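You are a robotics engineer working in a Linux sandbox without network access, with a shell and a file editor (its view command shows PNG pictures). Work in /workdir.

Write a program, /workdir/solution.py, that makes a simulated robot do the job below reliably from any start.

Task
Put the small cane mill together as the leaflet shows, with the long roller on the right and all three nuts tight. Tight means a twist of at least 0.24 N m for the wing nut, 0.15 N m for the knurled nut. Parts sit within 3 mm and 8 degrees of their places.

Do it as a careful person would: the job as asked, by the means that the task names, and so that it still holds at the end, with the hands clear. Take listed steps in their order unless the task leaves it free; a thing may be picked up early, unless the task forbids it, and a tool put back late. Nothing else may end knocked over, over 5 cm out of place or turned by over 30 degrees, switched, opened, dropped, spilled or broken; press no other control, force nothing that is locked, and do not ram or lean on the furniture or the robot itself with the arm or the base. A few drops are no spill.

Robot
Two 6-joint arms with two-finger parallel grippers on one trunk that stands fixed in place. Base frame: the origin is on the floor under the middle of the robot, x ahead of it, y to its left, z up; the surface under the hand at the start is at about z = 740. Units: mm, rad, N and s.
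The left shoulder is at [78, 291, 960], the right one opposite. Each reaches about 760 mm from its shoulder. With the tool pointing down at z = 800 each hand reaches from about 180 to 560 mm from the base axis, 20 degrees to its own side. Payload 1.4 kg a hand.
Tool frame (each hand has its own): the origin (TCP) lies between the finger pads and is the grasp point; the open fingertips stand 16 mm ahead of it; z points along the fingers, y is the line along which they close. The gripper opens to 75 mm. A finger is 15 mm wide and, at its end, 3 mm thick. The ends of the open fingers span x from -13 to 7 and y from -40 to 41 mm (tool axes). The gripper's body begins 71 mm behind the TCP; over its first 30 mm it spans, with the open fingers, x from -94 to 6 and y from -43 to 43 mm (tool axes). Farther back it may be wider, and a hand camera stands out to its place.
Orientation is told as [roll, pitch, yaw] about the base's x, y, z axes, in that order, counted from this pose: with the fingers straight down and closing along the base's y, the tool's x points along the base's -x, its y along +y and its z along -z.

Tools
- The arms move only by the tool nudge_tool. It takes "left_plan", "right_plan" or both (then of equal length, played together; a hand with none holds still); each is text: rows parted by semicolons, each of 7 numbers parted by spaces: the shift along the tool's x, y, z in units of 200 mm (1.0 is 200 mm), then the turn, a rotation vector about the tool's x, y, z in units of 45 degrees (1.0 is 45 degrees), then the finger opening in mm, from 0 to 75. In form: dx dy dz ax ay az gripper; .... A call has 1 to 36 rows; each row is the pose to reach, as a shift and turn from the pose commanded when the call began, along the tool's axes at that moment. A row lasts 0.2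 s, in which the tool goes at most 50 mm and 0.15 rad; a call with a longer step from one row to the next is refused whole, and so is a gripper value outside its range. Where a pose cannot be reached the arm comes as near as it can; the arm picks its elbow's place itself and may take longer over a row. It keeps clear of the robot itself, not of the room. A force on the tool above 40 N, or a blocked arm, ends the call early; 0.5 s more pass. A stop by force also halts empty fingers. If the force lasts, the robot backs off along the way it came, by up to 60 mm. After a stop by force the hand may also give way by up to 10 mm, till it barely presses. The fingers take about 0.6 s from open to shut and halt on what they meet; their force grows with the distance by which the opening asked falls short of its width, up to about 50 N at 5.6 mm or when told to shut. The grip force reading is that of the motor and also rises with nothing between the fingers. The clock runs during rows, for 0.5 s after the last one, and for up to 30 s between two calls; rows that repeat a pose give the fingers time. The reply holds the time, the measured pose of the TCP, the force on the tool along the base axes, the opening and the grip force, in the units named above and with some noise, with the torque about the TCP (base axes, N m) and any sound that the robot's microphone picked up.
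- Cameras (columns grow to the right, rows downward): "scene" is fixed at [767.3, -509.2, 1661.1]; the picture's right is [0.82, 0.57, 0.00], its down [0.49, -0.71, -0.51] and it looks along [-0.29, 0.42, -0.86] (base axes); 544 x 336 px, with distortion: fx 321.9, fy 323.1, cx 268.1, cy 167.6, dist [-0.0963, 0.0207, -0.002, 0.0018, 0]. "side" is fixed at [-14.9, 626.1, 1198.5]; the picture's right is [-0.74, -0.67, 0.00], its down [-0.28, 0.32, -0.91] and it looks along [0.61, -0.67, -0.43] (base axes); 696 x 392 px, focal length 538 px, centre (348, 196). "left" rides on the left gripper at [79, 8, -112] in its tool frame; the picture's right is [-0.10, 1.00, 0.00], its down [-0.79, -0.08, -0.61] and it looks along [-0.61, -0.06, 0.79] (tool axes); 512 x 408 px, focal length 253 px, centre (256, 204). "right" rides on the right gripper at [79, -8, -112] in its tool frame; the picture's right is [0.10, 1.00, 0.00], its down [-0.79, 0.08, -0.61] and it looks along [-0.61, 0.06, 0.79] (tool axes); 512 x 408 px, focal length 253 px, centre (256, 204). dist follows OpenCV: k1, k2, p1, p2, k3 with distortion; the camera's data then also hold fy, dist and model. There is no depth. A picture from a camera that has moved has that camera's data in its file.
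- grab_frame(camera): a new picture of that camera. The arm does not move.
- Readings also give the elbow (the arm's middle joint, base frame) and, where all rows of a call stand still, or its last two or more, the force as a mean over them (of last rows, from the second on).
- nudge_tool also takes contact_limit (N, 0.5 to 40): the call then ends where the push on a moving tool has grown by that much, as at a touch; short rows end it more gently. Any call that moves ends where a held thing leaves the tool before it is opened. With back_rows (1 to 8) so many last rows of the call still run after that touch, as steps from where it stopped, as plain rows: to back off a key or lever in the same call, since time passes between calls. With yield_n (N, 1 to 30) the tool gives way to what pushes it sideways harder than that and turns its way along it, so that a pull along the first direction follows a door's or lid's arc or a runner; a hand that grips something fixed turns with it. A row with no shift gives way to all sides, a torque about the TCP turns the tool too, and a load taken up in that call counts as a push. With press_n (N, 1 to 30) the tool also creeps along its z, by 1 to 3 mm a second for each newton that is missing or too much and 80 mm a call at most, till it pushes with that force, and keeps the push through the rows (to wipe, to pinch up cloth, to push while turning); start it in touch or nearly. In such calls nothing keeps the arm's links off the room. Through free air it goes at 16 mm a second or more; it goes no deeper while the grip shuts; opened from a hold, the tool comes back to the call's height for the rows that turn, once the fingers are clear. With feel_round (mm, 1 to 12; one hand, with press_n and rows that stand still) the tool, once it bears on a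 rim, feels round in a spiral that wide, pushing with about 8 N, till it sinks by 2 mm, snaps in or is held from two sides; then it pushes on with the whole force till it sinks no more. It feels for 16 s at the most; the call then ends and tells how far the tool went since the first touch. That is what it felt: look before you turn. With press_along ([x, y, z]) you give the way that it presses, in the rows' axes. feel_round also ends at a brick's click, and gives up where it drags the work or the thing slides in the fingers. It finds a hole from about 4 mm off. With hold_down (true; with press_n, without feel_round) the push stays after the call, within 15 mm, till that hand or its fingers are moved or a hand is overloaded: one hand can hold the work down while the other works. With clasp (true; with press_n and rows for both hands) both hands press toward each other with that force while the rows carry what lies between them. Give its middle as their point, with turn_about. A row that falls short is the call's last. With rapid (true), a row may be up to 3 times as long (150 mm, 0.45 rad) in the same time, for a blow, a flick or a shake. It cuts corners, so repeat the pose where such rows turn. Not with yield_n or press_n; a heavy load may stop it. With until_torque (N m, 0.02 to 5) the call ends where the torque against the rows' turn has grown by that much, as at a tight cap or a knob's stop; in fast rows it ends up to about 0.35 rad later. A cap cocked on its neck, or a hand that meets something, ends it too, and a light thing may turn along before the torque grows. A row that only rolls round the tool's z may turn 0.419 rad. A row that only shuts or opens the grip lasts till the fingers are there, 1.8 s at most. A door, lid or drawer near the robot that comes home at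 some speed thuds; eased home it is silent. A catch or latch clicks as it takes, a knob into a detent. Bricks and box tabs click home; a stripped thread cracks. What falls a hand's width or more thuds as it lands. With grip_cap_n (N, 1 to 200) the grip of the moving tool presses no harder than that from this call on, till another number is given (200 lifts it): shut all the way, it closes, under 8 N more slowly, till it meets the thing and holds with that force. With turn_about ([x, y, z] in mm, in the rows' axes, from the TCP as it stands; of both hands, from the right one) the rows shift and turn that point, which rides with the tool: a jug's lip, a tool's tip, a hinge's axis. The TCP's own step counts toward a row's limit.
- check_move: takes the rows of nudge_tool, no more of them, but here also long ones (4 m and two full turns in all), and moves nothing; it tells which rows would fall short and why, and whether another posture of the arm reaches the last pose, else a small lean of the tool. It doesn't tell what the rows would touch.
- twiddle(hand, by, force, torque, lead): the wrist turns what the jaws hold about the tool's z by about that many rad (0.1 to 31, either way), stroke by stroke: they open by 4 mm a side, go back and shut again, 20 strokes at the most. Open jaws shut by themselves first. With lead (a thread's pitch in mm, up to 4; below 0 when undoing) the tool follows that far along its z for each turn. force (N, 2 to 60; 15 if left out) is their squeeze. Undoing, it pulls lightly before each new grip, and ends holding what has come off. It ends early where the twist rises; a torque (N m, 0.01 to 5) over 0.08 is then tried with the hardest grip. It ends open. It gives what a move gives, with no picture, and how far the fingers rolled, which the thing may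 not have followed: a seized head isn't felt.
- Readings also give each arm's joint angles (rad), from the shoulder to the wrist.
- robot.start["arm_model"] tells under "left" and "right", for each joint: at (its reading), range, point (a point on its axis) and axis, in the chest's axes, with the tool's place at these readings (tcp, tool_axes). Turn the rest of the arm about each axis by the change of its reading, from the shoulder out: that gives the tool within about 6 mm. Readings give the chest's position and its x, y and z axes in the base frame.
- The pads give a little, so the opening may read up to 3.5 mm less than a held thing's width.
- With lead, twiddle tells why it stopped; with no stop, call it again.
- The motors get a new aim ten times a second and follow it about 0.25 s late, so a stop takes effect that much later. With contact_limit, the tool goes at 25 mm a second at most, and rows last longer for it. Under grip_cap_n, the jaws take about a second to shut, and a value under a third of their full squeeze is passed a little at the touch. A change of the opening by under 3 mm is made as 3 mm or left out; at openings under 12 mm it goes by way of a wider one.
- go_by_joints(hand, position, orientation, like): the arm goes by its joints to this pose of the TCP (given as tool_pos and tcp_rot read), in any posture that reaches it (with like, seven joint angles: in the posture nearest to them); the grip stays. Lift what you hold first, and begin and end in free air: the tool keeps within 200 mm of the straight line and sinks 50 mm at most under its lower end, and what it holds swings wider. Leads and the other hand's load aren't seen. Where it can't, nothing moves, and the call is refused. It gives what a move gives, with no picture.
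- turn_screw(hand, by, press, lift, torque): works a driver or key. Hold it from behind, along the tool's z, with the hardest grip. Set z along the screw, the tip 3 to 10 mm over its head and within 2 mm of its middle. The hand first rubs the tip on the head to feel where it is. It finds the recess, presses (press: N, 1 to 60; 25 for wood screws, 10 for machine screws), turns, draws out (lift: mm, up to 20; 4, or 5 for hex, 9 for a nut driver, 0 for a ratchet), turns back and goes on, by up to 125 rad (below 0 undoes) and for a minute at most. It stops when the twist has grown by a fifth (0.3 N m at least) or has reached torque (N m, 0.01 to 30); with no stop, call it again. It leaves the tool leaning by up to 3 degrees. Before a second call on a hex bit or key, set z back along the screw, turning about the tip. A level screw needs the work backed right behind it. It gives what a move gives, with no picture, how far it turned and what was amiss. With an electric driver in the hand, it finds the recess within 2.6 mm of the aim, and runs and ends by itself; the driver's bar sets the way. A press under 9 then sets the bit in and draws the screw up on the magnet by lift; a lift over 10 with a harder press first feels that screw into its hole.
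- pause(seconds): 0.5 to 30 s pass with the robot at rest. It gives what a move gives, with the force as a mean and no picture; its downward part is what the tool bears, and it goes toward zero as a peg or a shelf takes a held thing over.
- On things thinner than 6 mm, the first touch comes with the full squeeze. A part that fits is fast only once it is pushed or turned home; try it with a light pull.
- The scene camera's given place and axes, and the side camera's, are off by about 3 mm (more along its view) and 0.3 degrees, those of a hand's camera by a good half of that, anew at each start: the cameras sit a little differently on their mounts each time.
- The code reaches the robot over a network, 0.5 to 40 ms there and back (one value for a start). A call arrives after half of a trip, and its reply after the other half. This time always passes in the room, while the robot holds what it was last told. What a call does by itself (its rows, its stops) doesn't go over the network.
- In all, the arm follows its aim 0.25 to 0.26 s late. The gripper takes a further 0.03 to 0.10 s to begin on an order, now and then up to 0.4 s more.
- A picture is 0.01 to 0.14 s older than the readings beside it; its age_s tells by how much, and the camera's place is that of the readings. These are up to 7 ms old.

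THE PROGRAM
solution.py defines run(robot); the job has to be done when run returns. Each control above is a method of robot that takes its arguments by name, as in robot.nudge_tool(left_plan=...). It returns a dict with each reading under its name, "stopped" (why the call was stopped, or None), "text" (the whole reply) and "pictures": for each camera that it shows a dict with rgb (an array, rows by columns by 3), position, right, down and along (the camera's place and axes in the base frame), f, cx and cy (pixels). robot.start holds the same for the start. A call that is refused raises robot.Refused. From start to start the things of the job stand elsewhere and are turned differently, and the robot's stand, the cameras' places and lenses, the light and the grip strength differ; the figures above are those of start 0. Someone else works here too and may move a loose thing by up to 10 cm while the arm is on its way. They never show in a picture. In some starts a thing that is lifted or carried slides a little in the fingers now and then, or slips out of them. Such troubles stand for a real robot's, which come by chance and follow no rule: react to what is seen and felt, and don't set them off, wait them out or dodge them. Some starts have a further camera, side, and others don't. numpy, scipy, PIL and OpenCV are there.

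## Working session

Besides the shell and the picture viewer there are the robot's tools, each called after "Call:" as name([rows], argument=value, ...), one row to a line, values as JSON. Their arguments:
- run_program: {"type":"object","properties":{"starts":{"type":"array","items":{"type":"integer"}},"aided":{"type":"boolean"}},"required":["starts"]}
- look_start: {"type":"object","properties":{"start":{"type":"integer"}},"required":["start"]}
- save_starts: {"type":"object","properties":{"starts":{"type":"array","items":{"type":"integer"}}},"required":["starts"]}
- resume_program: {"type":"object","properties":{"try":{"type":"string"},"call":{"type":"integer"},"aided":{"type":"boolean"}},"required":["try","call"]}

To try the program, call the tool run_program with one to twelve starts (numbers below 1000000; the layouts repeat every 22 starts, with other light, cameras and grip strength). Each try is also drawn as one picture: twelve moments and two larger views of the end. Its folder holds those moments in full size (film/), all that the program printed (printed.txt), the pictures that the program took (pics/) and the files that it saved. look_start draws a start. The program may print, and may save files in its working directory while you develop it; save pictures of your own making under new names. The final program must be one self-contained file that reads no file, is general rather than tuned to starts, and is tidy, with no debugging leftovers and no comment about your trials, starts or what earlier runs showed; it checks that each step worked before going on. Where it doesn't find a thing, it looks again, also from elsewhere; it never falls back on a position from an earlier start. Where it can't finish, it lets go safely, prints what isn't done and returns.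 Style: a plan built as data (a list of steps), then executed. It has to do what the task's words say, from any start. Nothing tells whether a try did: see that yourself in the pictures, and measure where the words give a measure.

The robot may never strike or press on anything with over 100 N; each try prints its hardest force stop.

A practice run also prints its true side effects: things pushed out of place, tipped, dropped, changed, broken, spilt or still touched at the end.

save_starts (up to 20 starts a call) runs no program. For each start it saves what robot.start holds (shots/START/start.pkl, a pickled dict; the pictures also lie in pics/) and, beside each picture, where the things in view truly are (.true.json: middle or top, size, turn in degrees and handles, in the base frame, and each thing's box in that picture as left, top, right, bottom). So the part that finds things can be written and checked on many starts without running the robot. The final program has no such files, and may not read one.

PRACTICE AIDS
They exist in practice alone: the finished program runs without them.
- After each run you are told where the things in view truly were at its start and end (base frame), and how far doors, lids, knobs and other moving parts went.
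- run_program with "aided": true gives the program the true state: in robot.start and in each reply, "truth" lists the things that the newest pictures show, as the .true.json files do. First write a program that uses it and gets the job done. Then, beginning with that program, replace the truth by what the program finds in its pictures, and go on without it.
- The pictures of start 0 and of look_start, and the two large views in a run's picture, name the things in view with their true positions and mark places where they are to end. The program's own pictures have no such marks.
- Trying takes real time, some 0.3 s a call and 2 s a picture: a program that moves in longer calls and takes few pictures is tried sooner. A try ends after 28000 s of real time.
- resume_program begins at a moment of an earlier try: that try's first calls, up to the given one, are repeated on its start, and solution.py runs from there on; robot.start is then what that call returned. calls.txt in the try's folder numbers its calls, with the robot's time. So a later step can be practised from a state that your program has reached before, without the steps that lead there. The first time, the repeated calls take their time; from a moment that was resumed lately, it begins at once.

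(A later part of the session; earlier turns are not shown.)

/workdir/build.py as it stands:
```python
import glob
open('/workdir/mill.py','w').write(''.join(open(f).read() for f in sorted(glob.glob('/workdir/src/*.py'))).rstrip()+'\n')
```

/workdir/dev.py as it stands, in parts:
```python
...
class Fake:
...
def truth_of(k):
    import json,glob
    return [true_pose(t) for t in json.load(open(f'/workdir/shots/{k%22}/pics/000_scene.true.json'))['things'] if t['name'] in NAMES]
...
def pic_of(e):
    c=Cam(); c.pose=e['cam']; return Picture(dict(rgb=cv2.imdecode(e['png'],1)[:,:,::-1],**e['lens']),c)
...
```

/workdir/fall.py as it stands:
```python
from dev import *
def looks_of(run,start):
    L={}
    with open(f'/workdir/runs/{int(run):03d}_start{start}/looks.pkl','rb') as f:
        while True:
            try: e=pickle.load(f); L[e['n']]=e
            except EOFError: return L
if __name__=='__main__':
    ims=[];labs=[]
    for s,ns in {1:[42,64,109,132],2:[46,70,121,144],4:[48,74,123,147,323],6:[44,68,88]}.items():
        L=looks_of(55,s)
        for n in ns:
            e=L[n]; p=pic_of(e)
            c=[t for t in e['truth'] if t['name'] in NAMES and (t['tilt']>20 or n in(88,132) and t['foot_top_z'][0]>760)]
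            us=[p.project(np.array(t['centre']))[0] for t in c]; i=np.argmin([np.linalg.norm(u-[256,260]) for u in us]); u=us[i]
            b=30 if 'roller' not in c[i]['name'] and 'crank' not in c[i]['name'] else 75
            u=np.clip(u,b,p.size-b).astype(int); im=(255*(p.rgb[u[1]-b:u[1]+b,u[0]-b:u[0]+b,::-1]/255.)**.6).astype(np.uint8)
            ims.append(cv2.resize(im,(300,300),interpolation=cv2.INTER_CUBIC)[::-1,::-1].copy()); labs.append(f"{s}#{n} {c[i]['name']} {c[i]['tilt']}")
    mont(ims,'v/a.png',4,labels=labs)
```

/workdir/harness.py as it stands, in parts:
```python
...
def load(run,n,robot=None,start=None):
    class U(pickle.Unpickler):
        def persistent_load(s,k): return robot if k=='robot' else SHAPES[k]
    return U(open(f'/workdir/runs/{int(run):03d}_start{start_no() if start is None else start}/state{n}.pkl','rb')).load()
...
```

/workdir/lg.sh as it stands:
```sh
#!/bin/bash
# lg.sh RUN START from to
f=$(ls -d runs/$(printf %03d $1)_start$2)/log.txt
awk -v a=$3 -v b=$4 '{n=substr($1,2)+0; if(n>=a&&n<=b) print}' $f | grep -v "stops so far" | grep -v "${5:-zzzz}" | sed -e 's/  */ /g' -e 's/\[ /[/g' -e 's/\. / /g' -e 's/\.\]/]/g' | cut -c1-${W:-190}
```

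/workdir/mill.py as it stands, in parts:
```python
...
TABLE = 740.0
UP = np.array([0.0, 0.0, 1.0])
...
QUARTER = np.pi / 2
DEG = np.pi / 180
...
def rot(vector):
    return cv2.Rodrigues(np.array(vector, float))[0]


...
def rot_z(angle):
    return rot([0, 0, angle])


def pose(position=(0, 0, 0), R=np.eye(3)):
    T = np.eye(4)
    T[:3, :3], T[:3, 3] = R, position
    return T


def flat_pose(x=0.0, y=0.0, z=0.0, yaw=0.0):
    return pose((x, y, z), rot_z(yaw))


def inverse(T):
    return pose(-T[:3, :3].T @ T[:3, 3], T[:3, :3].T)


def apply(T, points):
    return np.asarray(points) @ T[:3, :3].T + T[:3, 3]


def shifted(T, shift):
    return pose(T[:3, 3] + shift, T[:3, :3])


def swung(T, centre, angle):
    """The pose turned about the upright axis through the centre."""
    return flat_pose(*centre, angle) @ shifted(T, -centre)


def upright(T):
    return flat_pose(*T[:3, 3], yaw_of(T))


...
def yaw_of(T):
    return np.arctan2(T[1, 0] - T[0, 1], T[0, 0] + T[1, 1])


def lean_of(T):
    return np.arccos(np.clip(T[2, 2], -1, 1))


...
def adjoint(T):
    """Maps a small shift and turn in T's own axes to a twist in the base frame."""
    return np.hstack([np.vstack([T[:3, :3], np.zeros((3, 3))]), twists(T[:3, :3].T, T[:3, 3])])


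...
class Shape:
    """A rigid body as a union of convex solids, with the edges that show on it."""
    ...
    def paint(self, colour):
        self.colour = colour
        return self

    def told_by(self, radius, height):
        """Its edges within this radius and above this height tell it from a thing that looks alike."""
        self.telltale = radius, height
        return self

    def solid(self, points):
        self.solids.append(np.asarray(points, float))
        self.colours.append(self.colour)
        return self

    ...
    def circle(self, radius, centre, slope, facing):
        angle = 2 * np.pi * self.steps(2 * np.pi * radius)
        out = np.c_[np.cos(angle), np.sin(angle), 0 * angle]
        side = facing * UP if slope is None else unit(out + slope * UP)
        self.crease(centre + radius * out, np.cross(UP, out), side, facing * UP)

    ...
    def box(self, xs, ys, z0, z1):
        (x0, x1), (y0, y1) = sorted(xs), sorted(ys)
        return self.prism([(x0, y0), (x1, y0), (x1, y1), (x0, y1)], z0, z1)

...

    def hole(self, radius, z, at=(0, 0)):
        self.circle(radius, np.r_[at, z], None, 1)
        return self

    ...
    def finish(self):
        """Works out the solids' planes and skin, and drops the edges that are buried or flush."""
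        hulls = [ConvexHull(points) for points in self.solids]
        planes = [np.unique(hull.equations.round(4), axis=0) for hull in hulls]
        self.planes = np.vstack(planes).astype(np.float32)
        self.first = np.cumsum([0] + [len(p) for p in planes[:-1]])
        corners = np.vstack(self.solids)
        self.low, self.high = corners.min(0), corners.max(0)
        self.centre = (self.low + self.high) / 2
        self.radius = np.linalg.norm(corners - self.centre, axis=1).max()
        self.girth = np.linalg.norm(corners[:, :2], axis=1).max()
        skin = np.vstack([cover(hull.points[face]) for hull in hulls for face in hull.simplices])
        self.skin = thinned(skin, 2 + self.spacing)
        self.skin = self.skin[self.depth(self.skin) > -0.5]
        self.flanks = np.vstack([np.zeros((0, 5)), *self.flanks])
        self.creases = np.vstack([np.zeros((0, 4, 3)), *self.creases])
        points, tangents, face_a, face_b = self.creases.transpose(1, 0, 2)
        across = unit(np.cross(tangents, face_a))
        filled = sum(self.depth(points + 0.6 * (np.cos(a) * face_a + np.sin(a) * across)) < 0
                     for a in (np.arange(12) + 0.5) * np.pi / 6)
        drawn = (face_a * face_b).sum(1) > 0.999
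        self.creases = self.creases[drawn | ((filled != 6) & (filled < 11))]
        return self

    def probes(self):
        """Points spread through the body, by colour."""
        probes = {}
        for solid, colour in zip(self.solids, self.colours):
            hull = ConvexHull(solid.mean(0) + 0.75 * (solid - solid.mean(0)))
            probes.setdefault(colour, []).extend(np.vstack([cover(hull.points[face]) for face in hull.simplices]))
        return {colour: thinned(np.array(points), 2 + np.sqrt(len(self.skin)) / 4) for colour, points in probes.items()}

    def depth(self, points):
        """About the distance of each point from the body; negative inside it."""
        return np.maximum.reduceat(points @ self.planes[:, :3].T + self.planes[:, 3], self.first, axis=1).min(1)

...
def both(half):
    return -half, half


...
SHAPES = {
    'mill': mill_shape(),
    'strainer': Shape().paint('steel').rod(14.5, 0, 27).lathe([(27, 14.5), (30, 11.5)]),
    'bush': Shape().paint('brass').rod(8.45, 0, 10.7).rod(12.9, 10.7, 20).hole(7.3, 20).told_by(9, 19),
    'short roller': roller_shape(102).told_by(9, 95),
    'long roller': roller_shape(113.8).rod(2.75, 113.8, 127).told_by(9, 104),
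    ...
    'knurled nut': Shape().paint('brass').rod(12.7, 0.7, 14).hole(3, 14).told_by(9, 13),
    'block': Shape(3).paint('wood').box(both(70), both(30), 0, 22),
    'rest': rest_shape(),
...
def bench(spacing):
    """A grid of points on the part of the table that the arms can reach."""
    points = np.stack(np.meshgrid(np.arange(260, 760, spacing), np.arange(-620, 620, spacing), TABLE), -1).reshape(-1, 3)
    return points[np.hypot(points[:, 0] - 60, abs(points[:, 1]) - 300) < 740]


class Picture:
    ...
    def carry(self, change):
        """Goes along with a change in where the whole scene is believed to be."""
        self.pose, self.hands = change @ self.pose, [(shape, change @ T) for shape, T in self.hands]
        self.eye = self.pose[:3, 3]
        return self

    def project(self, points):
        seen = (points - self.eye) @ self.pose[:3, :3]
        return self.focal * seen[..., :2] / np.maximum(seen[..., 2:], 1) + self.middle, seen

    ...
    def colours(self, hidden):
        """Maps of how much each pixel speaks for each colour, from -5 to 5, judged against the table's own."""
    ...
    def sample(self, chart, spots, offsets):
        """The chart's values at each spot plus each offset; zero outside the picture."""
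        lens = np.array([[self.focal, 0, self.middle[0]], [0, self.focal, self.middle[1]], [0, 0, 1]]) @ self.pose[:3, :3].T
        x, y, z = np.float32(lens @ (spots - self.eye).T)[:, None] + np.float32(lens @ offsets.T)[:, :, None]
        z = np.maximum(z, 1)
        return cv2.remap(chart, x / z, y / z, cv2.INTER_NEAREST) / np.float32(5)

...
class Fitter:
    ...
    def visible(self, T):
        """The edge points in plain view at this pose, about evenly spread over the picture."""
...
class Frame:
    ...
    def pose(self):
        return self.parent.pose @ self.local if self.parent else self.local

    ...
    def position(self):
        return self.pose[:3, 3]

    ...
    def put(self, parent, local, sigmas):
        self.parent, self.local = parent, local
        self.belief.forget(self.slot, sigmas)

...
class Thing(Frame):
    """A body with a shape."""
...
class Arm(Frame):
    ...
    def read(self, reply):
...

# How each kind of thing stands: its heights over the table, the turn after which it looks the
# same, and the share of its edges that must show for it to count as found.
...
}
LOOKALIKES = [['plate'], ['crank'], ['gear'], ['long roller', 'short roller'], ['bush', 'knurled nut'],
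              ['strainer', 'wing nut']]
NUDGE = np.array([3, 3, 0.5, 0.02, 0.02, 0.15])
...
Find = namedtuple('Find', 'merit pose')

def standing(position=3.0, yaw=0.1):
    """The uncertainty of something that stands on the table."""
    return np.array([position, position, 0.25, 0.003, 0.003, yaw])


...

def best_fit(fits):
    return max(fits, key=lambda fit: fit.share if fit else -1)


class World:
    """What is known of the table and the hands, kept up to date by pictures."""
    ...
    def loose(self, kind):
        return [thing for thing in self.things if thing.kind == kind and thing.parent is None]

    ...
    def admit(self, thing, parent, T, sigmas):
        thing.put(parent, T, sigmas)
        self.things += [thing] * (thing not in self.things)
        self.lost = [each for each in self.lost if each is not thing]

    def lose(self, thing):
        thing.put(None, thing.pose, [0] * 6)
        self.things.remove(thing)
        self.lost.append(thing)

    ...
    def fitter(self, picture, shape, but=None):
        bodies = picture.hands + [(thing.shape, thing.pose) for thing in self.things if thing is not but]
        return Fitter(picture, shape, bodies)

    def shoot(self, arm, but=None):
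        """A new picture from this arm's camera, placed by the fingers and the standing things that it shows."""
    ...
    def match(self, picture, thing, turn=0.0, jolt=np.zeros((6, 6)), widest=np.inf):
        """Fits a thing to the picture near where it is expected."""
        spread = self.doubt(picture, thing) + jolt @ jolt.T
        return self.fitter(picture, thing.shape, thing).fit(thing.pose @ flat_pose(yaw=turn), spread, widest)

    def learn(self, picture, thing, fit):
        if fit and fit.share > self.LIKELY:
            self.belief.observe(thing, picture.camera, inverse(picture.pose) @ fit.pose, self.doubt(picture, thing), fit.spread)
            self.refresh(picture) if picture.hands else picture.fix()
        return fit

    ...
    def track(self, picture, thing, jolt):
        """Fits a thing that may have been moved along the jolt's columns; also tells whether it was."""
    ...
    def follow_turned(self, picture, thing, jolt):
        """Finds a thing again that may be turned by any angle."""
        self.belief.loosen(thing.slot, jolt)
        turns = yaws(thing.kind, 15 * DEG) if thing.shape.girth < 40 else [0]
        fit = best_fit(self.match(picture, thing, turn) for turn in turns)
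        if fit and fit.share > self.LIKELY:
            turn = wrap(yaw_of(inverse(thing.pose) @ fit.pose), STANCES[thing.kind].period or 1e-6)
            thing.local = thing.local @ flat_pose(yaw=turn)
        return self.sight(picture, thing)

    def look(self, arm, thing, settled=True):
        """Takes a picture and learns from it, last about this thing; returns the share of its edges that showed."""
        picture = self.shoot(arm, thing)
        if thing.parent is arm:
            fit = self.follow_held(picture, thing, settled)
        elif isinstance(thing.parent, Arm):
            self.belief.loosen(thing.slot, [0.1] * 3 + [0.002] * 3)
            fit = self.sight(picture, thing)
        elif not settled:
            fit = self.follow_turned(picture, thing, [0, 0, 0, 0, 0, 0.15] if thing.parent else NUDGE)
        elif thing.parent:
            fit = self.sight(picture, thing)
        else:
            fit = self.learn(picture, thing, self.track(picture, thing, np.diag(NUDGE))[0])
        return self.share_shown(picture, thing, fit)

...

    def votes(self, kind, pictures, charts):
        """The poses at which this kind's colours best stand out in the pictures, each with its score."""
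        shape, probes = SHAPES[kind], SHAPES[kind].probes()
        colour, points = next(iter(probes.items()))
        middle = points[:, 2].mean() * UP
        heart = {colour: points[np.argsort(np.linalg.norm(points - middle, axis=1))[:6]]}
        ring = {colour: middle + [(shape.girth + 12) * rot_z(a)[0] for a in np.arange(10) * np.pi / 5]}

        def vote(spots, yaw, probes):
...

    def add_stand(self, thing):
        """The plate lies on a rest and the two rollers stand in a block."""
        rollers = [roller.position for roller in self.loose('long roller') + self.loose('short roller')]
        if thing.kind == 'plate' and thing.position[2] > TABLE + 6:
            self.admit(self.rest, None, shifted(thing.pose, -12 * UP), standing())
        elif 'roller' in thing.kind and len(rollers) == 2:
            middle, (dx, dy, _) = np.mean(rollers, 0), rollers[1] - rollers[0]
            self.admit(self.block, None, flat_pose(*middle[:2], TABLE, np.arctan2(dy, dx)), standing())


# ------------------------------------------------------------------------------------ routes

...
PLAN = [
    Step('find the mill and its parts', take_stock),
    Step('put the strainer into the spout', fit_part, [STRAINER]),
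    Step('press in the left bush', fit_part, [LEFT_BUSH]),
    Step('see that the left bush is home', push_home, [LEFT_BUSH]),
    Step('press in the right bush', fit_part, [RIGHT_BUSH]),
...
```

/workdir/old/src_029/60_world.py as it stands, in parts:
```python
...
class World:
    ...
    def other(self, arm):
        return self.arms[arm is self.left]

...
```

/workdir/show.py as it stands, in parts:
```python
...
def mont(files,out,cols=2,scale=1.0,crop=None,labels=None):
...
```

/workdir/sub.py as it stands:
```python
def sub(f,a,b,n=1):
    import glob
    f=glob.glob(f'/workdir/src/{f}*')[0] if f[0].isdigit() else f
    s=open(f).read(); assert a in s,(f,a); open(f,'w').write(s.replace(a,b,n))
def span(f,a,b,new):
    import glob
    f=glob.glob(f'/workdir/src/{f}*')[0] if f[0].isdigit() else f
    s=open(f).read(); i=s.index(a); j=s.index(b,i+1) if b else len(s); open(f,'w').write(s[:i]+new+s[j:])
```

```bash
cd /workdir && cat sub.py && cp -r src old/src054 && python3 - <<'E'
from sub import *
sub('10','''def upright(T):
    return flat_pose(*T[:3, 3], yaw_of(T))
''','''def fallen(T):
    return lean_of(T) > 40 * DEG


def upright(T):
    """The pose without its lean, unless it is that of something fallen."""
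    return T if fallen(T) else flat_pose(*T[:3, 3], yaw_of(T))
''')
sub('20','''    def hole(self, radius, z, at=(0, 0)):
        self.circle(radius, np.r_[at, z], None, 1)
''','''    def hole(self, radius, z, at=(0, 0), facing=1):
        self.circle(radius, np.r_[at, z], None, facing)
''')
sub('20','''        self.girth = np.linalg.norm(corners[:, :2], axis=1).max()
''','''        self.girth = np.linalg.norm(corners[:, :2], axis=1).max()
        trunk = (solid for solid, colour in zip(self.solids, self.colours) if colour == self.colours[0])
        self.heart = max(trunk, key=lambda solid: np.ptp(solid, axis=0).prod()).mean(0)
''')
sub('20','''    def depth(self, points):''','''    def resting(self, R):
        """The pose in which the body, so turned, rests on the ground with its heart over the origin."""
        return pose(-np.r_[R[:2] @ self.heart, (np.vstack(self.solids) @ R[2]).min()], R)

    def jolts(self, T, sigmas):
        """Errors of these sizes along and about the room's axes through the heart, as columns in the body's axes."""
        return adjoint(pose(self.heart, T[:3, :3].T)) * sigmas

    def depth(self, points):''')
sub('20',""".hole(7.3, 20).told_by(9, 19),""",""".hole(7.3, 20).hole(6.1, 0, facing=-1).told_by(9, 19),""")
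sub('20',"""Shape(3).paint('wood').box(both(70), both(30), 0, 22),""","""Shape(3).paint('wood').box(both(70), both(30), 0, 22).hole(6.3, 22, (-36, 0)).hole(6.3, 22, (36, 0)),""")
span('60','# How each kind of thing stands','LOOKALIKES','''# How each kind of thing stands: its heights over the table, the turn after which it looks the same,
# the share of its edges that must show for it to count as found, and the ways in which it may lie
# after a fall, in degrees about its x and y.
Stance = namedtuple('Stance', 'heights period share falls', defaults=[()])
STANCES = {
    'mill': Stance([0], 4 * QUARTER, 0.34),
    'plate': Stance([12, 0], 2 * QUARTER, 0.45),
    'crank': Stance([0], 4 * QUARTER, 0.38, [(89, 0), (-89, 0)]),
    'gear': Stance([0], QUARTER, 0.2),
    'long roller': Stance([8], QUARTER, 0.33, [(0, 90), (0, 108)]),
    'short roller': Stance([8], QUARTER, 0.33, [(0, 90)]),
    'bush': Stance([0], 0, 0.38, [(0, 68), (0, 90), (0, 180)]),
    'knurled nut': Stance([0], 0, 0.38, [(0, 90)]),
    'strainer': Stance([0], 0, 0.38, [(0, 90), (0, 180)]),
    'wing nut': Stance([0], 2 * QUARTER, 0.35, [(109, 0)]),
}
''')
span('60','def standing(','def best_fit','''def standing(shape, T, position=3.0, yaw=0.1):
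    """The uncertainty of a body that rests on the table; a fallen one may lean on something."""
    rise, lean = (1.0, 0.04) if fallen(T) else (0.25, 0.003)
    return shape.jolts(T, [position, position, rise, lean, lean, yaw])


def lies(kind, falls):
    """The poses in which a thing may rest on the origin, with or without those after a fall."""
    stance = STANCES[kind]
    return ([pose(height * UP) for height in stance.heights]
            + [SHAPES[kind].resting(rot(np.r_[turn, 0] * DEG)) for turn in stance.falls if falls])


def yaws(kind, step, lie=np.eye(4)):
    """Turns about the upright, a step apart, that cover all the looks of a thing which lies so."""
    period = STANCES[kind].period if abs(lie[2, 2]) > 0.8 else 2 * np.pi
    return np.linspace(0, period, max(1, round(period / step)), endpoint=False)


''')
sub('60','''    def lose(self, thing):''','''    def stand(self, thing, T):
        self.admit(thing, None, T, standing(thing.shape, T))

    def lose(self, thing):''')
sub('60','''        turns = yaws(thing.kind, 15 * DEG) if thing.shape.girth < 40 else [0]
        fit = best_fit(self.match''','''        turns = yaws(thing.kind, 15 * DEG) if thing.shape.girth < 40 and not fallen(thing.pose) else [0]
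        fit = best_fit(self.match''')
sub('60','''        picture = self.shoot(arm, thing)
        if thing.parent is arm:''','''        picture, nudge = self.shoot(arm, thing), thing.shape.jolts(thing.pose, NUDGE)
        if thing.parent is arm:''')
sub('60','if thing.parent else NUDGE)','if thing.parent else nudge)')
sub('60','self.track(picture, thing, np.diag(NUDGE))[0]','self.track(picture, thing, nudge)[0]')
span('60','    def votes(','    def add_stand','''    def votes(self, kind, lie, pictures, charts):
        """The poses at which the colours of a thing that lies so best stand out in the pictures, each with its score."""
        shape = SHAPES[kind]
        probes = {colour: apply(lie, points) for colour, points in shape.probes().items()}
        girth = np.linalg.norm(apply(lie, np.vstack(shape.solids))[:, :2], axis=1).max()
        colour, points = next(iter(probes.items()))
        middle = points[:, 2].mean() * UP
        core = {colour: points[np.argsort(np.linalg.norm(points - middle, axis=1))[:6]]}
        ring = {colour: middle + [(girth + 12) * rot_z(a)[0] for a in np.arange(10) * np.pi / 5]}

        def vote(spots, yaw, probes):
            evidence = np.vstack([picture.sample(chart[colour], spots, points @ rot_z(-yaw))
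                                  for picture, chart in zip(pictures, charts) for colour, points in probes.items()])
            return evidence.sum(0) / (abs(evidence).sum(0) + 0.5 * len(evidence) / len(pictures))

        def contrast(spots):
            return vote(spots, 0, core) > np.maximum(vote(spots, 0, ring) + 0.4, 0)

        spots = np.vstack([part[contrast(part)] for part in np.array_split(bench(max(3, shape.radius / 25)), 4)])[:20000]
        if not len(spots):
            return
        turns = yaws(kind, 8 / girth, lie)
        scores = np.array([vote(spots, yaw, probes) for yaw in turns])
        best, turn = scores.max(0) - 0.3 * (vote(spots, 0, ring) + 0.8), turns[scores.argmax(0)]
        for _ in range(7):
            k = best.argmax()
            if best[k] > 0.15:
                yield best[k], flat_pose(*spots[k], turn[k]) @ lie
            best[np.linalg.norm(spots - spots[k], axis=1) < 1.3 * girth] = -1

    def find_mill(self, picture):
        """Looks for the mill's base, which then tells every later picture where its camera is."""
        for _, guess in itertools.islice(self.votes('mill', np.eye(4), [picture], self.charts([picture])), 2):
            self.mill.put(None, guess, standing(self.mill.shape, guess, 25, 0.15))
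            fit = self.match(picture, self.mill, widest=8)
            if fit and fit.share > STANCES['mill'].share:
                self.learn(picture, self.mill, fit)
                self.things.append(self.mill)
                return True
        return False

    def judge(self, kind, vote, guess, pictures):
        """Fits a thing of this kind near the guess in the clearest pictures; None if it is not there."""
        shape = SHAPES[kind]

        def fit_near(fitter, T, position, yaw):
            root = standing(shape, T, position, yaw)
            return fitter.fit(T, root @ root.T)

        fitters, heart = [self.fitter(picture, shape) for picture in pictures], apply(guess, shape.heart)
        fitters.sort(key=lambda fitter: -len(fitter.visible(guess)[0]) / np.linalg.norm(fitter.picture.eye - heart))
        turns, play = (yaws(kind, 15 * DEG, guess), 0.12) if shape.girth < 40 else ([0], 0.05)
        best = best_fit(fit_near(fitters[0], swung(guess, heart, turn), 3.5, play) for turn in turns)
        if not best:
            return None
        fits = [best, *filter(None, (fit_near(fitter, best.pose, 2, 0.05) for fitter in fitters[1:3]))]
        share, telltale = np.average([(fit.share, fit.telltale) for fit in fits], 0, [fit.count for fit in fits])
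        return Find(share + (telltale + vote) / 2, upright(best.pose)) if share > STANCES[kind].share else None

    def search(self, pictures):
        """Looks for the lost things in the pictures, the big ones first; those seen before may have fallen over."""
        for kinds in LOOKALIKES:
            wanted, sites = [thing for thing in self.lost if thing.kind in kinds], []
            charts = wanted and self.charts(pictures)
            for kind in sorted({thing.kind for thing in wanted}):
                shape, seen = SHAPES[kind], any(thing.kind == kind and thing.position.any() for thing in wanted)
                finds = (self.judge(kind, *candidate, pictures)
                         for lie in lies(kind, seen) for candidate in self.votes(kind, lie, pictures, charts))
                for find in sorted(filter(None, finds), key=lambda find: -find.merit):
                    near = (site for site in sites for other in site.values()
                            if np.linalg.norm(apply(find.pose - other.pose, shape.heart)[:2]) < 1.4 * shape.girth)
                    site = next(near, {})
                    sites += [site] * (not site)
                    site.setdefault(kind, find)
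            merits = [[site[thing.kind].merit if thing.kind in site else 0 for site in sites] for thing in wanted]
            for row, column in zip(*linear_sum_assignment(merits, maximize=True)) if sites else ():
                if merits[row][column]:
                    self.stand(wanted[row], sites[column][wanted[row].kind].pose)
                    self.add_stand(wanted[row])

''')
import glob
f=glob.glob('src/60*')[0]; s=open(f).read(); s=s[:s.index('    def add_stand')]+'''    def add_stand(self, thing):
        """At first the plate lies on a rest and the two rollers stand in a block."""
        rollers = [roller.position for roller in self.loose('long roller') + self.loose('short roller')]
        if thing.kind == 'plate' and thing.position[2] > TABLE + 6 and self.rest not in self.things:
            self.stand(self.rest, shifted(thing.pose, -12 * UP))
        elif len(rollers) == 2 and self.block not in self.things:
            middle, (dx, dy, _) = np.mean(rollers, 0), rollers[1] - rollers[0]
            self.stand(self.block, flat_pose(*middle[:2], TABLE, np.arctan2(dy, dx)))


'''; open(f,'w').write(s)
E
python3 build.py; cat > srch.py <<'E'
from fall import *
def world_of(run,start,ns,kinds,near=None,drop=()):
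    L=looks_of(run,start); w=World(Fake(pickle.load(open(f'shots/{start%40}/start.pkl','rb'))),[])
    es=[L[n] for n in ns]; M=dict(es[-1]['things'])['mill']
    for k,T in es[-1]['things']:
        if k not in drop: w.admit(getattr(w,k) if k in('mill','rest','block') else Thing(w.belief,k),None,T,[0]*6)
    ps=[]
    for e in es:
        p=pic_of(e); p.hands=[(SHAPES[a],b) for a,b in e['hands']]; ps.append(p.carry(M@inverse(dict(e['things'])['mill'])))
    return w,ps,es
def finds(w,ps,kind,falls=True):
    ch=w.charts(ps); out=[]
    for lie in lies(kind,falls):
        for v,g in w.votes(kind,lie,ps,ch):
            old=STANCES[kind]; STANCES[kind]=old._replace(share=0.1); S=[]; oa=np.average
            def av(*a): r=oa(*a); S.append(r); return r
            np.average=av; f=w.judge(kind,v,g,ps); np.average=oa; STANCES[kind]=old
            if f: out.append((f.merit,S[-1][0],S[-1][1],v,lean_of(lie)/DEG,lie[2,3],f.pose))
    return sorted(out,key=lambda x:-x[0])
def show(out,kind,n=5):
    for m,s,t,v,l,h,T in out[:n]: print('   merit %.2f share %.2f tell %.2f vote %.2f lie %3.0f h%2.0f lean %3.0f at %s dir %.0f'%(m,s,t,v,l,h,lean_of(T)/DEG,apply(T,SHAPES[kind].heart).round(0),np.arctan2(T[1,2],T[0,2])/DEG if .3<lean_of(T)<2.8 else yaw_of(T)/DEG))
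if __name__=='__main__':
    L=looks_of(53,14); ns=[n for n in L if n<23]; print(ns)
    w,ps,es=world_of(53,14,ns,[]); show(finds(w,ps,'plate'),'plate'); print([t for t in es[-1]['truth'] if 'plate' in t['name']], [T[:3,3] for k,T in truth_of(14) if k=='plate'])
E
python3 srch.py; ./lg.sh 53 14 0 23 | grep "found\|shoot"
```

```text
def sub(f,a,b,n=1):
    import glob
    f=glob.glob(f'/workdir/src/{f}*')[0] if f[0].isdigit() else f
    s=open(f).read(); assert a in s,(f,a); open(f,'w').write(s.replace(a,b,n))
def span(f,a,b,new):
    import glob
    f=glob.glob(f'/workdir/src/{f}*')[0] if f[0].isdigit() else f
    s=open(f).read(); i=s.index(a); j=s.index(b,i+1) if b else len(s); open(f,'w').write(s[:i]+new+s[j:])
[5, 8, 11, 16, 19, 22]
#5 7s shoot right fing 0.91 fing 0.76
#8 10s shoot right fing 0.97 fing 0.77 mill 0.54
#11 13s shoot right fing 0.97 fing 0.87 mill 0.59
#16 21s shoot left fing 0.49 fing 0.92 mill 0.63
#19 24s shoot left fing 0.92 fing 0.98 mill 0.58
#22 27s shoot left fing 0.95 fing 0.97 mill 0.61
#22 27s found strainer [536 261 740] -1 off 2
#22 27s found bush [481 120 740] -0 off 3
#22 27s found bush [515 186 740] 0 off 2
#22 27s found short roller [622 211 748] 21 off 4
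#22 27s found long roller [633 140 748] 13 off 4
#22 27s found plate [391 144 740] 118 off 4
#22 27s found wing nut [363 -142 740] 3 off 5
#22 27s found wing nut [341 -264 740] 1 off 8
#22 27s found gear [615 -236 740] 86 off 7
#22 27s found gear [633 -347 740] 89 off 7
#22 27s found crank [534 -227 740] -82 off 7
#22 27s found knurled nut [476 -373 740] 1 off 7Traceback (most recent call last):
  File "/workdir/srch.py", line 24, in <module>
    w,ps,es=world_of(53,14,ns,[]); show(finds(w,ps,'plate'),'plate'); print([t for t in es[-1]['truth'] if 'plate' in t['name']], [T[:3,3] for k,T in truth_of(14) if k=='plate'])
            ~~~~~~~~^^^^^^^^^^^^^
  File "/workdir/srch.py", line 9, in world_of
    p=pic_of(e); p.hands=[(SHAPES[a],b) for a,b in e['hands']]; ps.append(p.carry(M@inverse(dict(e['things'])['mill'])))
                                                                                            ~~~~~~~~~~~~~~~~~^^^^^^^^
KeyError: 'mill'
```

```bash
cd /workdir && sed -i "s/ns=\[n for n in L if n<23\]/ns=[n for n in L if 5<n<23]/" srch.py && python3 srch.py
```

```text
[8, 11, 16, 19, 22]
   merit 1.03 share 0.42 tell 0.42 vote 0.79 lie   0 h12 lean   0 at [399. 124. 757.] dir 118
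   merit 0.91 share 0.34 tell 0.35 vote 0.79 lie   0 h 0 lean   0 at [401. 123. 745.] dir 118
[{'name': 'bridge plate', 'centre': [389.0, 147.0, 757.0], 'size': [200.0, 32.0, 10.0], 'yaw': -61.0, 'tilt': 0, 'foot_top_z': [752.0, 762.0]}] [array([389., 147., 752.])]
```

```bash
cd /workdir && python3 - <<'E'
from srch import *
w,ps,es=world_of(53,14,[16,19,22],[]); ch=w.charts(ps)
ims=[]
o=finds(w,ps,'plate'); show(o,'plate')
for p,c in zip(ps,ch):
    im=(255*(p.rgb[:,:,::-1]/255.)**.6).astype(np.uint8); im[c['green']>0]=(0,255,255)
    for x in p.project(apply(o[0][-1],SHAPES['plate'].creases[:,0]))[0]: cv2.circle(im,(int(x[0]),int(x[1])),0,(255,0,255),-1)
    ims.append(im[::-1,::-1].copy())
mont(ims,'v/a.png',3)
E
```

```text
   merit 1.03 share 0.42 tell 0.42 vote 0.79 lie   0 h12 lean   0 at [399. 124. 757.] dir 118
   merit 0.91 share 0.34 tell 0.35 vote 0.79 lie   0 h 0 lean   0 at [401. 123. 745.] dir 118
```

View /workdir/v/a.png

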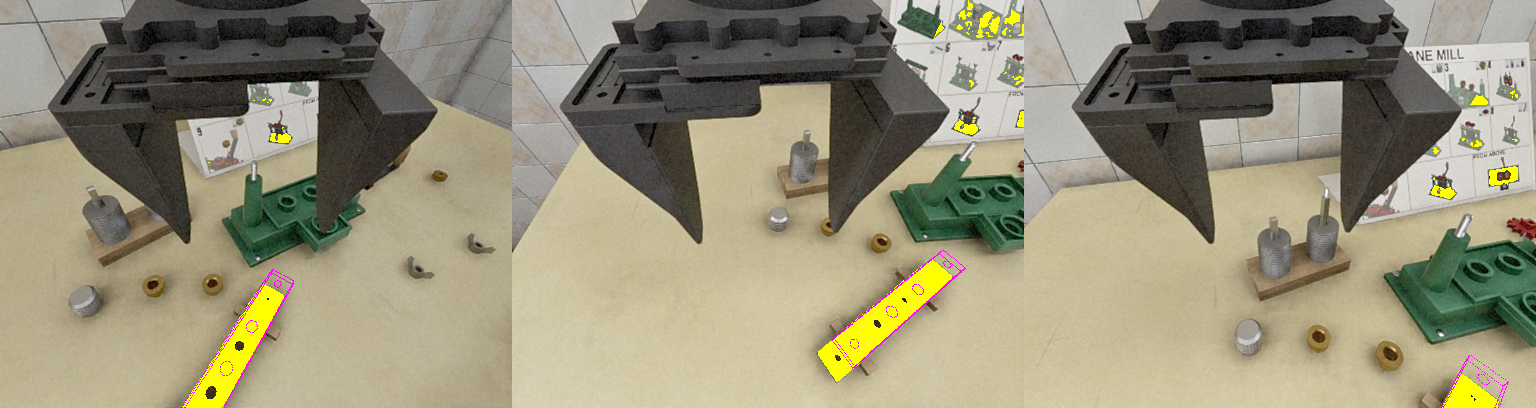

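```bash
cd /workdir && python3 - <<'E'
from sub import *
sub('20','''            hull = ConvexHull(solid.mean(0) + 0.75 * (solid - solid.mean(0)))''','''            hull = ConvexHull(solid.mean(0) + np.maximum(0.75, 1 - 10 / np.ptp(solid, axis=0)) * (solid - solid.mean(0)))''')
E
python3 build.py; cat > srch0.py <<'E'
from srch import *
import glob,re
KINDS=[s.details[0].kind for s in PLAN if s.action is fit_part]
R=[(42,s) for s in(8,9,11,19)]+[(51,s) for s in(10,12,13,14)]+[(53,s) for s in(15,16,17)]+[(55,s) for s in(1,2,4,6)]+[(29,s) for s in(0,3,5,7)]
for run,s in R[int(sys.argv[1])::2]:
    L=looks_of(run,s); ns=[n for n in L if n<23 and 'mill' in dict(L[n]['things']) and len(L[n]['things'])==1]
    w,ps,es=world_of(run,s,ns,[]); w.lost=[Thing(w.belief,k) for k in KINDS]; t0=time.time()
    T=w.mill.pose; w.things=[]; m=w.find_mill(ps[0].__class__(dict(rgb=ps[0].rgb,f=ps[0].focal,cx=ps[0].middle[0]+.5,cy=ps[0].middle[1]+.5),w.right.camera)) if 0 else None
    w.things=[w.mill]; w.search(ps); tr=truth_of(s); E=[]
    for t in w.things[1:]:
        if t.kind in('rest','block'): continue
        E.append((t.kind,min(((t.position-T[:3,3]) for k,T in tr if k==t.kind),key=np.linalg.norm)))
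    med=np.median([e for k,e in E],0)
    print(run,s,len(ns),'%.0fs'%(time.time()-t0),'lost',[t.kind for t in w.lost],[(k,(e-med).round(0)) for k,e in E if np.linalg.norm(e-med)>6],flush=True)
E
python3 srch.py; (python3 srch0.py 0 > v/o0.txt &  python3 srch0.py 1 > v/o1.txt; wait); cat v/o0.txt v/o1.txt
```

```text
[8, 11, 16, 19, 22]
   merit 1.57 share 0.79 tell 0.78 vote 0.78 lie   0 h12 lean   0 at [388. 145. 757.] dir 118
   merit 1.19 share 0.53 tell 0.54 vote 0.77 lie   0 h 0 lean   0 at [391. 144. 745.] dir 118
[{'name': 'bridge plate', 'centre': [389.0, 147.0, 757.0], 'size': [200.0, 32.0, 10.0], 'yaw': -61.0, 'tilt': 0, 'foot_top_z': [752.0, 762.0]}] [array([389., 147., 752.])]
42 8 5 3s lost [] []
42 11 5 3s lost [] []
51 10 5 3s lost [] []
51 13 5 3s lost ['wing nut'] [('knurled nut', array([-7., -0., -0.]))]
53 15 5 3s lost [] []
53 17 5 4s lost [] []
55 2 5 3s lost [] []
55 6 5 4s lost [] []
29 3 5 4s lost [] []
29 7 5 3s lost [] []
42 9 5 4s lost [] []
42 19 5 3s lost [] []
51 12 5 4s lost [] []Traceback (most recent call last):
  File "/workdir/srch0.py", line 6, in <module>
    L=looks_of(run,s); ns=[n for n in L if n<23 and 'mill' in dict(L[n]['things']) and len(L[n]['things'])==1]
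  File "/workdir/fall.py", line 4, in looks_of
    with open(f'/workdir/runs/{int(run):03d}_start{start}/looks.pkl','rb') as f:
         ~~~~^^^^^^^^^^^^^^^^^^^^^^^^^^^^^^^^^^^^^^^^^^^^^^^^^^^^^^^^^^^^^
FileNotFoundError: [Errno 2] No such file or directory: '/workdir/runs/051_start14/looks.pkl'
```

```bash
cd /workdir && sed -i 's/(51,s) for s in(10,12,13,14)/(51,s) for s in(10,12,13)/' srch0.py && cat > srch1.py <<'E'
from srch import *
C=[(1,42,'strainer',90),(1,64,'bush',180),(1,86,'bush',180),(1,109,'short roller',90),(2,46,'strainer',180),(2,70,'bush',68),(2,96,'bush',180),(2,121,'short roller',96),(2,144,'long roller',109),(4,48,'strainer',180),(4,74,'bush',68),(4,100,'bush',180),(4,123,'short roller',95),(4,323,'crank',89),(6,44,'strainer',90),(6,68,'bush',68)]
for s,n,k,t in C:
    if sys.argv[1:] and k not in sys.argv[1:]: continue
    w,ps,es=world_of(55,s,[n],[]); t0=time.time(); o=finds(w,ps,k)
    print(s,n,k,t,[(x['centre'],x['tilt']) for x in es[0]['truth'] if NAMES.get(x['name'])==k and x['tilt']>20],'%.1fs'%(time.time()-t0)); show(o,k,3)
E
python3 srch1.py
```

```text
1 42 strainer 90 [([694.0, 246.0, 755.0], 90)] 1.8s
   merit 1.31 share 0.68 tell 0.68 vote 0.56 lie  90 h14 lean  90 at [700. 239. 755.] dir -5
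   merit 1.27 share 0.66 tell 0.65 vote 0.59 lie 180 h30 lean 178 at [697. 239. 757.] dir 89
   merit 0.89 share 0.50 tell 0.54 vote 0.25 lie  90 h14 lean  92 at [463. 192. 755.] dir 54
1 64 bush 180 [([489.0, 179.0, 750.0], 180)] 0.6s
   merit 1.08 share 0.76 tell 0.33 vote 0.30 lie 180 h20 lean 178 at [494. 177. 745.] dir -3
   merit 0.89 share 0.63 tell 0.17 vote 0.35 lie   0 h 0 lean   0 at [490. 179. 755.] dir -0
   merit 0.78 share 0.39 tell 0.35 vote 0.45 lie  90 h13 lean  89 at [487. 180. 753.] dir 159
1 86 bush 180 [([585.0, 79.0, 750.0], 180), ([489.0, 179.0, 750.0], 180)] 1.0s
   merit 1.02 share 0.69 tell 0.33 vote 0.31 lie 180 h20 lean 179 at [494. 179. 745.] dir -104
   merit 0.86 share 0.60 tell 0.13 vote 0.40 lie   0 h 0 lean   0 at [489. 179. 755.] dir 0
   merit 0.83 share 0.44 tell 0.38 vote 0.39 lie  68 h 8 lean  67 at [584.  80. 754.] dir 161
1 109 short roller 90 [([515.0, 160.0, 762.0], 90)] 1.4s
   merit 0.88 share 0.56 tell 0.07 vote 0.56 lie  90 h22 lean  89 at [526. 153. 762.] dir -43
   merit 0.62 share 0.38 tell 0.33 vote 0.16 lie  90 h22 lean  92 at [489. -24. 762.] dir 57
   merit 0.51 share 0.23 tell 0.28 vote 0.27 lie  90 h22 lean  89 at [589. 116. 762.] dir 92
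2 46 strainer 180 [([661.0, 328.0, 755.0], 180)] 1.8s
   merit 1.37 share 0.74 tell 0.73 vote 0.52 lie 180 h30 lean 178 at [649. 333. 757.] dir 46
   merit 1.31 share 0.67 tell 0.66 vote 0.61 lie  90 h14 lean  88 at [651. 334. 755.] dir 6
   merit 1.24 share 0.64 tell 0.64 vote 0.57 lie   0 h 0 lean   0 at [652. 334. 754.] dir 0
2 70 bush 68 [([462.0, 28.0, 752.0], 68)] 0.9s
   merit 0.98 share 0.52 tell 0.33 vote 0.60 lie  90 h13 lean  89 at [448.  32. 753.] dir 122
   merit 0.84 share 0.37 tell 0.33 vote 0.59 lie  68 h 8 lean  69 at [454.  33. 754.] dir 29
   merit 0.83 share 0.49 tell 0.33 vote 0.35 lie  90 h13 lean  88 at [451.  34. 752.] dir 120
2 96 bush 180 [([462.0, 28.0, 752.0], 68), ([600.0, 143.0, 750.0], 180)] 0.9s
   merit 0.95 share 0.52 tell 0.40 vote 0.47 lie  68 h 8 lean  66 at [579. 147. 753.] dir 165
   merit 0.93 share 0.56 tell 0.33 vote 0.41 lie 180 h20 lean 179 at [585. 146. 745.] dir -110
   merit 0.93 share 0.47 tell 0.40 vote 0.53 lie  90 h13 lean  88 at [579. 148. 753.] dir 168
2 121 short roller 96 [([710.0, 198.0, 764.0], 96)] 1.0s
   merit 0.92 share 0.59 tell 0.12 vote 0.54 lie  90 h22 lean  94 at [692. 202. 761.] dir 7
   merit 0.58 share 0.33 tell 0.34 vote 0.17 lie  90 h22 lean  90 at [460. -15. 761.] dir 89
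   merit 0.52 share 0.24 tell 0.18 vote 0.38 lie  90 h22 lean  91 at [730.  45. 761.] dir -126
2 144 long roller 109 [([582.0, 196.0, 765.0], 109)] 3.5s
   merit 1.04 share 0.58 tell 0.33 vote 0.60 lie 108 h42 lean 103 at [684. 203. 767.] dir -178
   merit 0.96 share 0.55 tell 0.33 vote 0.50 lie  90 h22 lean  94 at [494. 148. 761.] dir 99
   merit 0.95 share 0.64 tell 0.07 vote 0.56 lie  90 h22 lean  94 at [695. 204. 761.] dir 3
4 48 strainer 180 [([590.0, 276.0, 755.0], 180)] 1.6s
   merit 1.21 share 0.63 tell 0.63 vote 0.52 lie 180 h30 lean 178 at [586. 275. 756.] dir -15
   merit 1.17 share 0.57 tell 0.57 vote 0.63 lie  90 h14 lean  89 at [588. 275. 755.] dir 5
   merit 1.12 share 0.56 tell 0.56 vote 0.56 lie   0 h 0 lean   0 at [588. 275. 754.] dir -0
4 74 bush 68 [([437.0, 16.0, 752.0], 68)] 0.5s
   merit 1.21 share 0.47 tell 0.85 vote 0.63 lie  68 h 8 lean  75 at [429.  15. 753.] dir -26
   merit 0.82 share 0.37 tell 0.33 vote 0.57 lie  90 h13 lean  92 at [433.   9. 753.] dir -16
   merit 0.71 share 0.28 tell 0.23 vote 0.63 lie   0 h 0 lean   0 at [430.  14. 755.] dir -0
4 100 bush 180 [([437.0, 16.0, 752.0], 68), ([585.0, 143.0, 750.0], 180)] 1.0s
   merit 1.06 share 0.58 tell 0.38 vote 0.59 lie  68 h 8 lean  69 at [432.  18. 753.] dir 71
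   merit 0.81 share 0.43 tell 0.42 vote 0.33 lie   0 h 0 lean   0 at [578. 140. 755.] dir 2
   merit 0.78 share 0.47 tell 0.33 vote 0.29 lie 180 h20 lean 177 at [582. 140. 745.] dir -72
4 123 short roller 95 [([570.0, 214.0, 764.0], 95)] 1.4s
   merit 0.76 share 0.27 tell 0.37 vote 0.62 lie  90 h22 lean  92 at [573. 205. 763.] dir 126
   merit 0.57 share 0.31 tell 0.32 vote 0.19 lie  90 h22 lean  87 at [477. -45. 763.] dir 90
   merit 0.51 share 0.18 tell 0.26 vote 0.41 lie   0 h 8 lean   0 at [548. 196. 790.] dir 87
4 323 crank 89 [([463.0, -370.0, 751.0], 89)] 0.1s
   merit 1.33 share 0.70 tell 0.69 vote 0.57 lie  89 h11 lean  88 at [ 477. -355.  751.] dir -110
   merit 0.50 share 0.23 tell 0.24 vote 0.31 lie  89 h11 lean  90 at [618.  58. 751.] dir -11
   merit 0.46 share 0.23 tell 0.24 vote 0.21 lie   0 h 0 lean   0 at [585.  52. 745.] dir 126
6 44 strainer 90 [([519.0, 87.0, 755.0], 90)] 1.8s
   merit 0.87 share 0.39 tell 0.46 vote 0.50 lie  90 h14 lean  90 at [512.  87. 756.] dir -101
   merit 0.87 share 0.42 tell 0.42 vote 0.47 lie  90 h14 lean  89 at [ 462. -112.  754.] dir -91
   merit 0.87 share 0.49 tell 0.48 vote 0.28 lie  90 h14 lean  88 at [742.  21. 754.] dir -116
6 68 bush 68 [([494.0, -3.0, 752.0], 68)] 0.5s
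   merit 1.14 share 0.45 tell 0.83 vote 0.56 lie  68 h 8 lean  70 at [488.  -2. 753.] dir -33
   merit 0.70 share 0.30 tell 0.30 vote 0.49 lie  90 h13 lean  91 at [486.  -3. 752.] dir 178
   merit 0.62 share 0.20 tell 0.33 vote 0.50 lie 180 h20 lean 179 at [494.   0. 745.] dir 155
```

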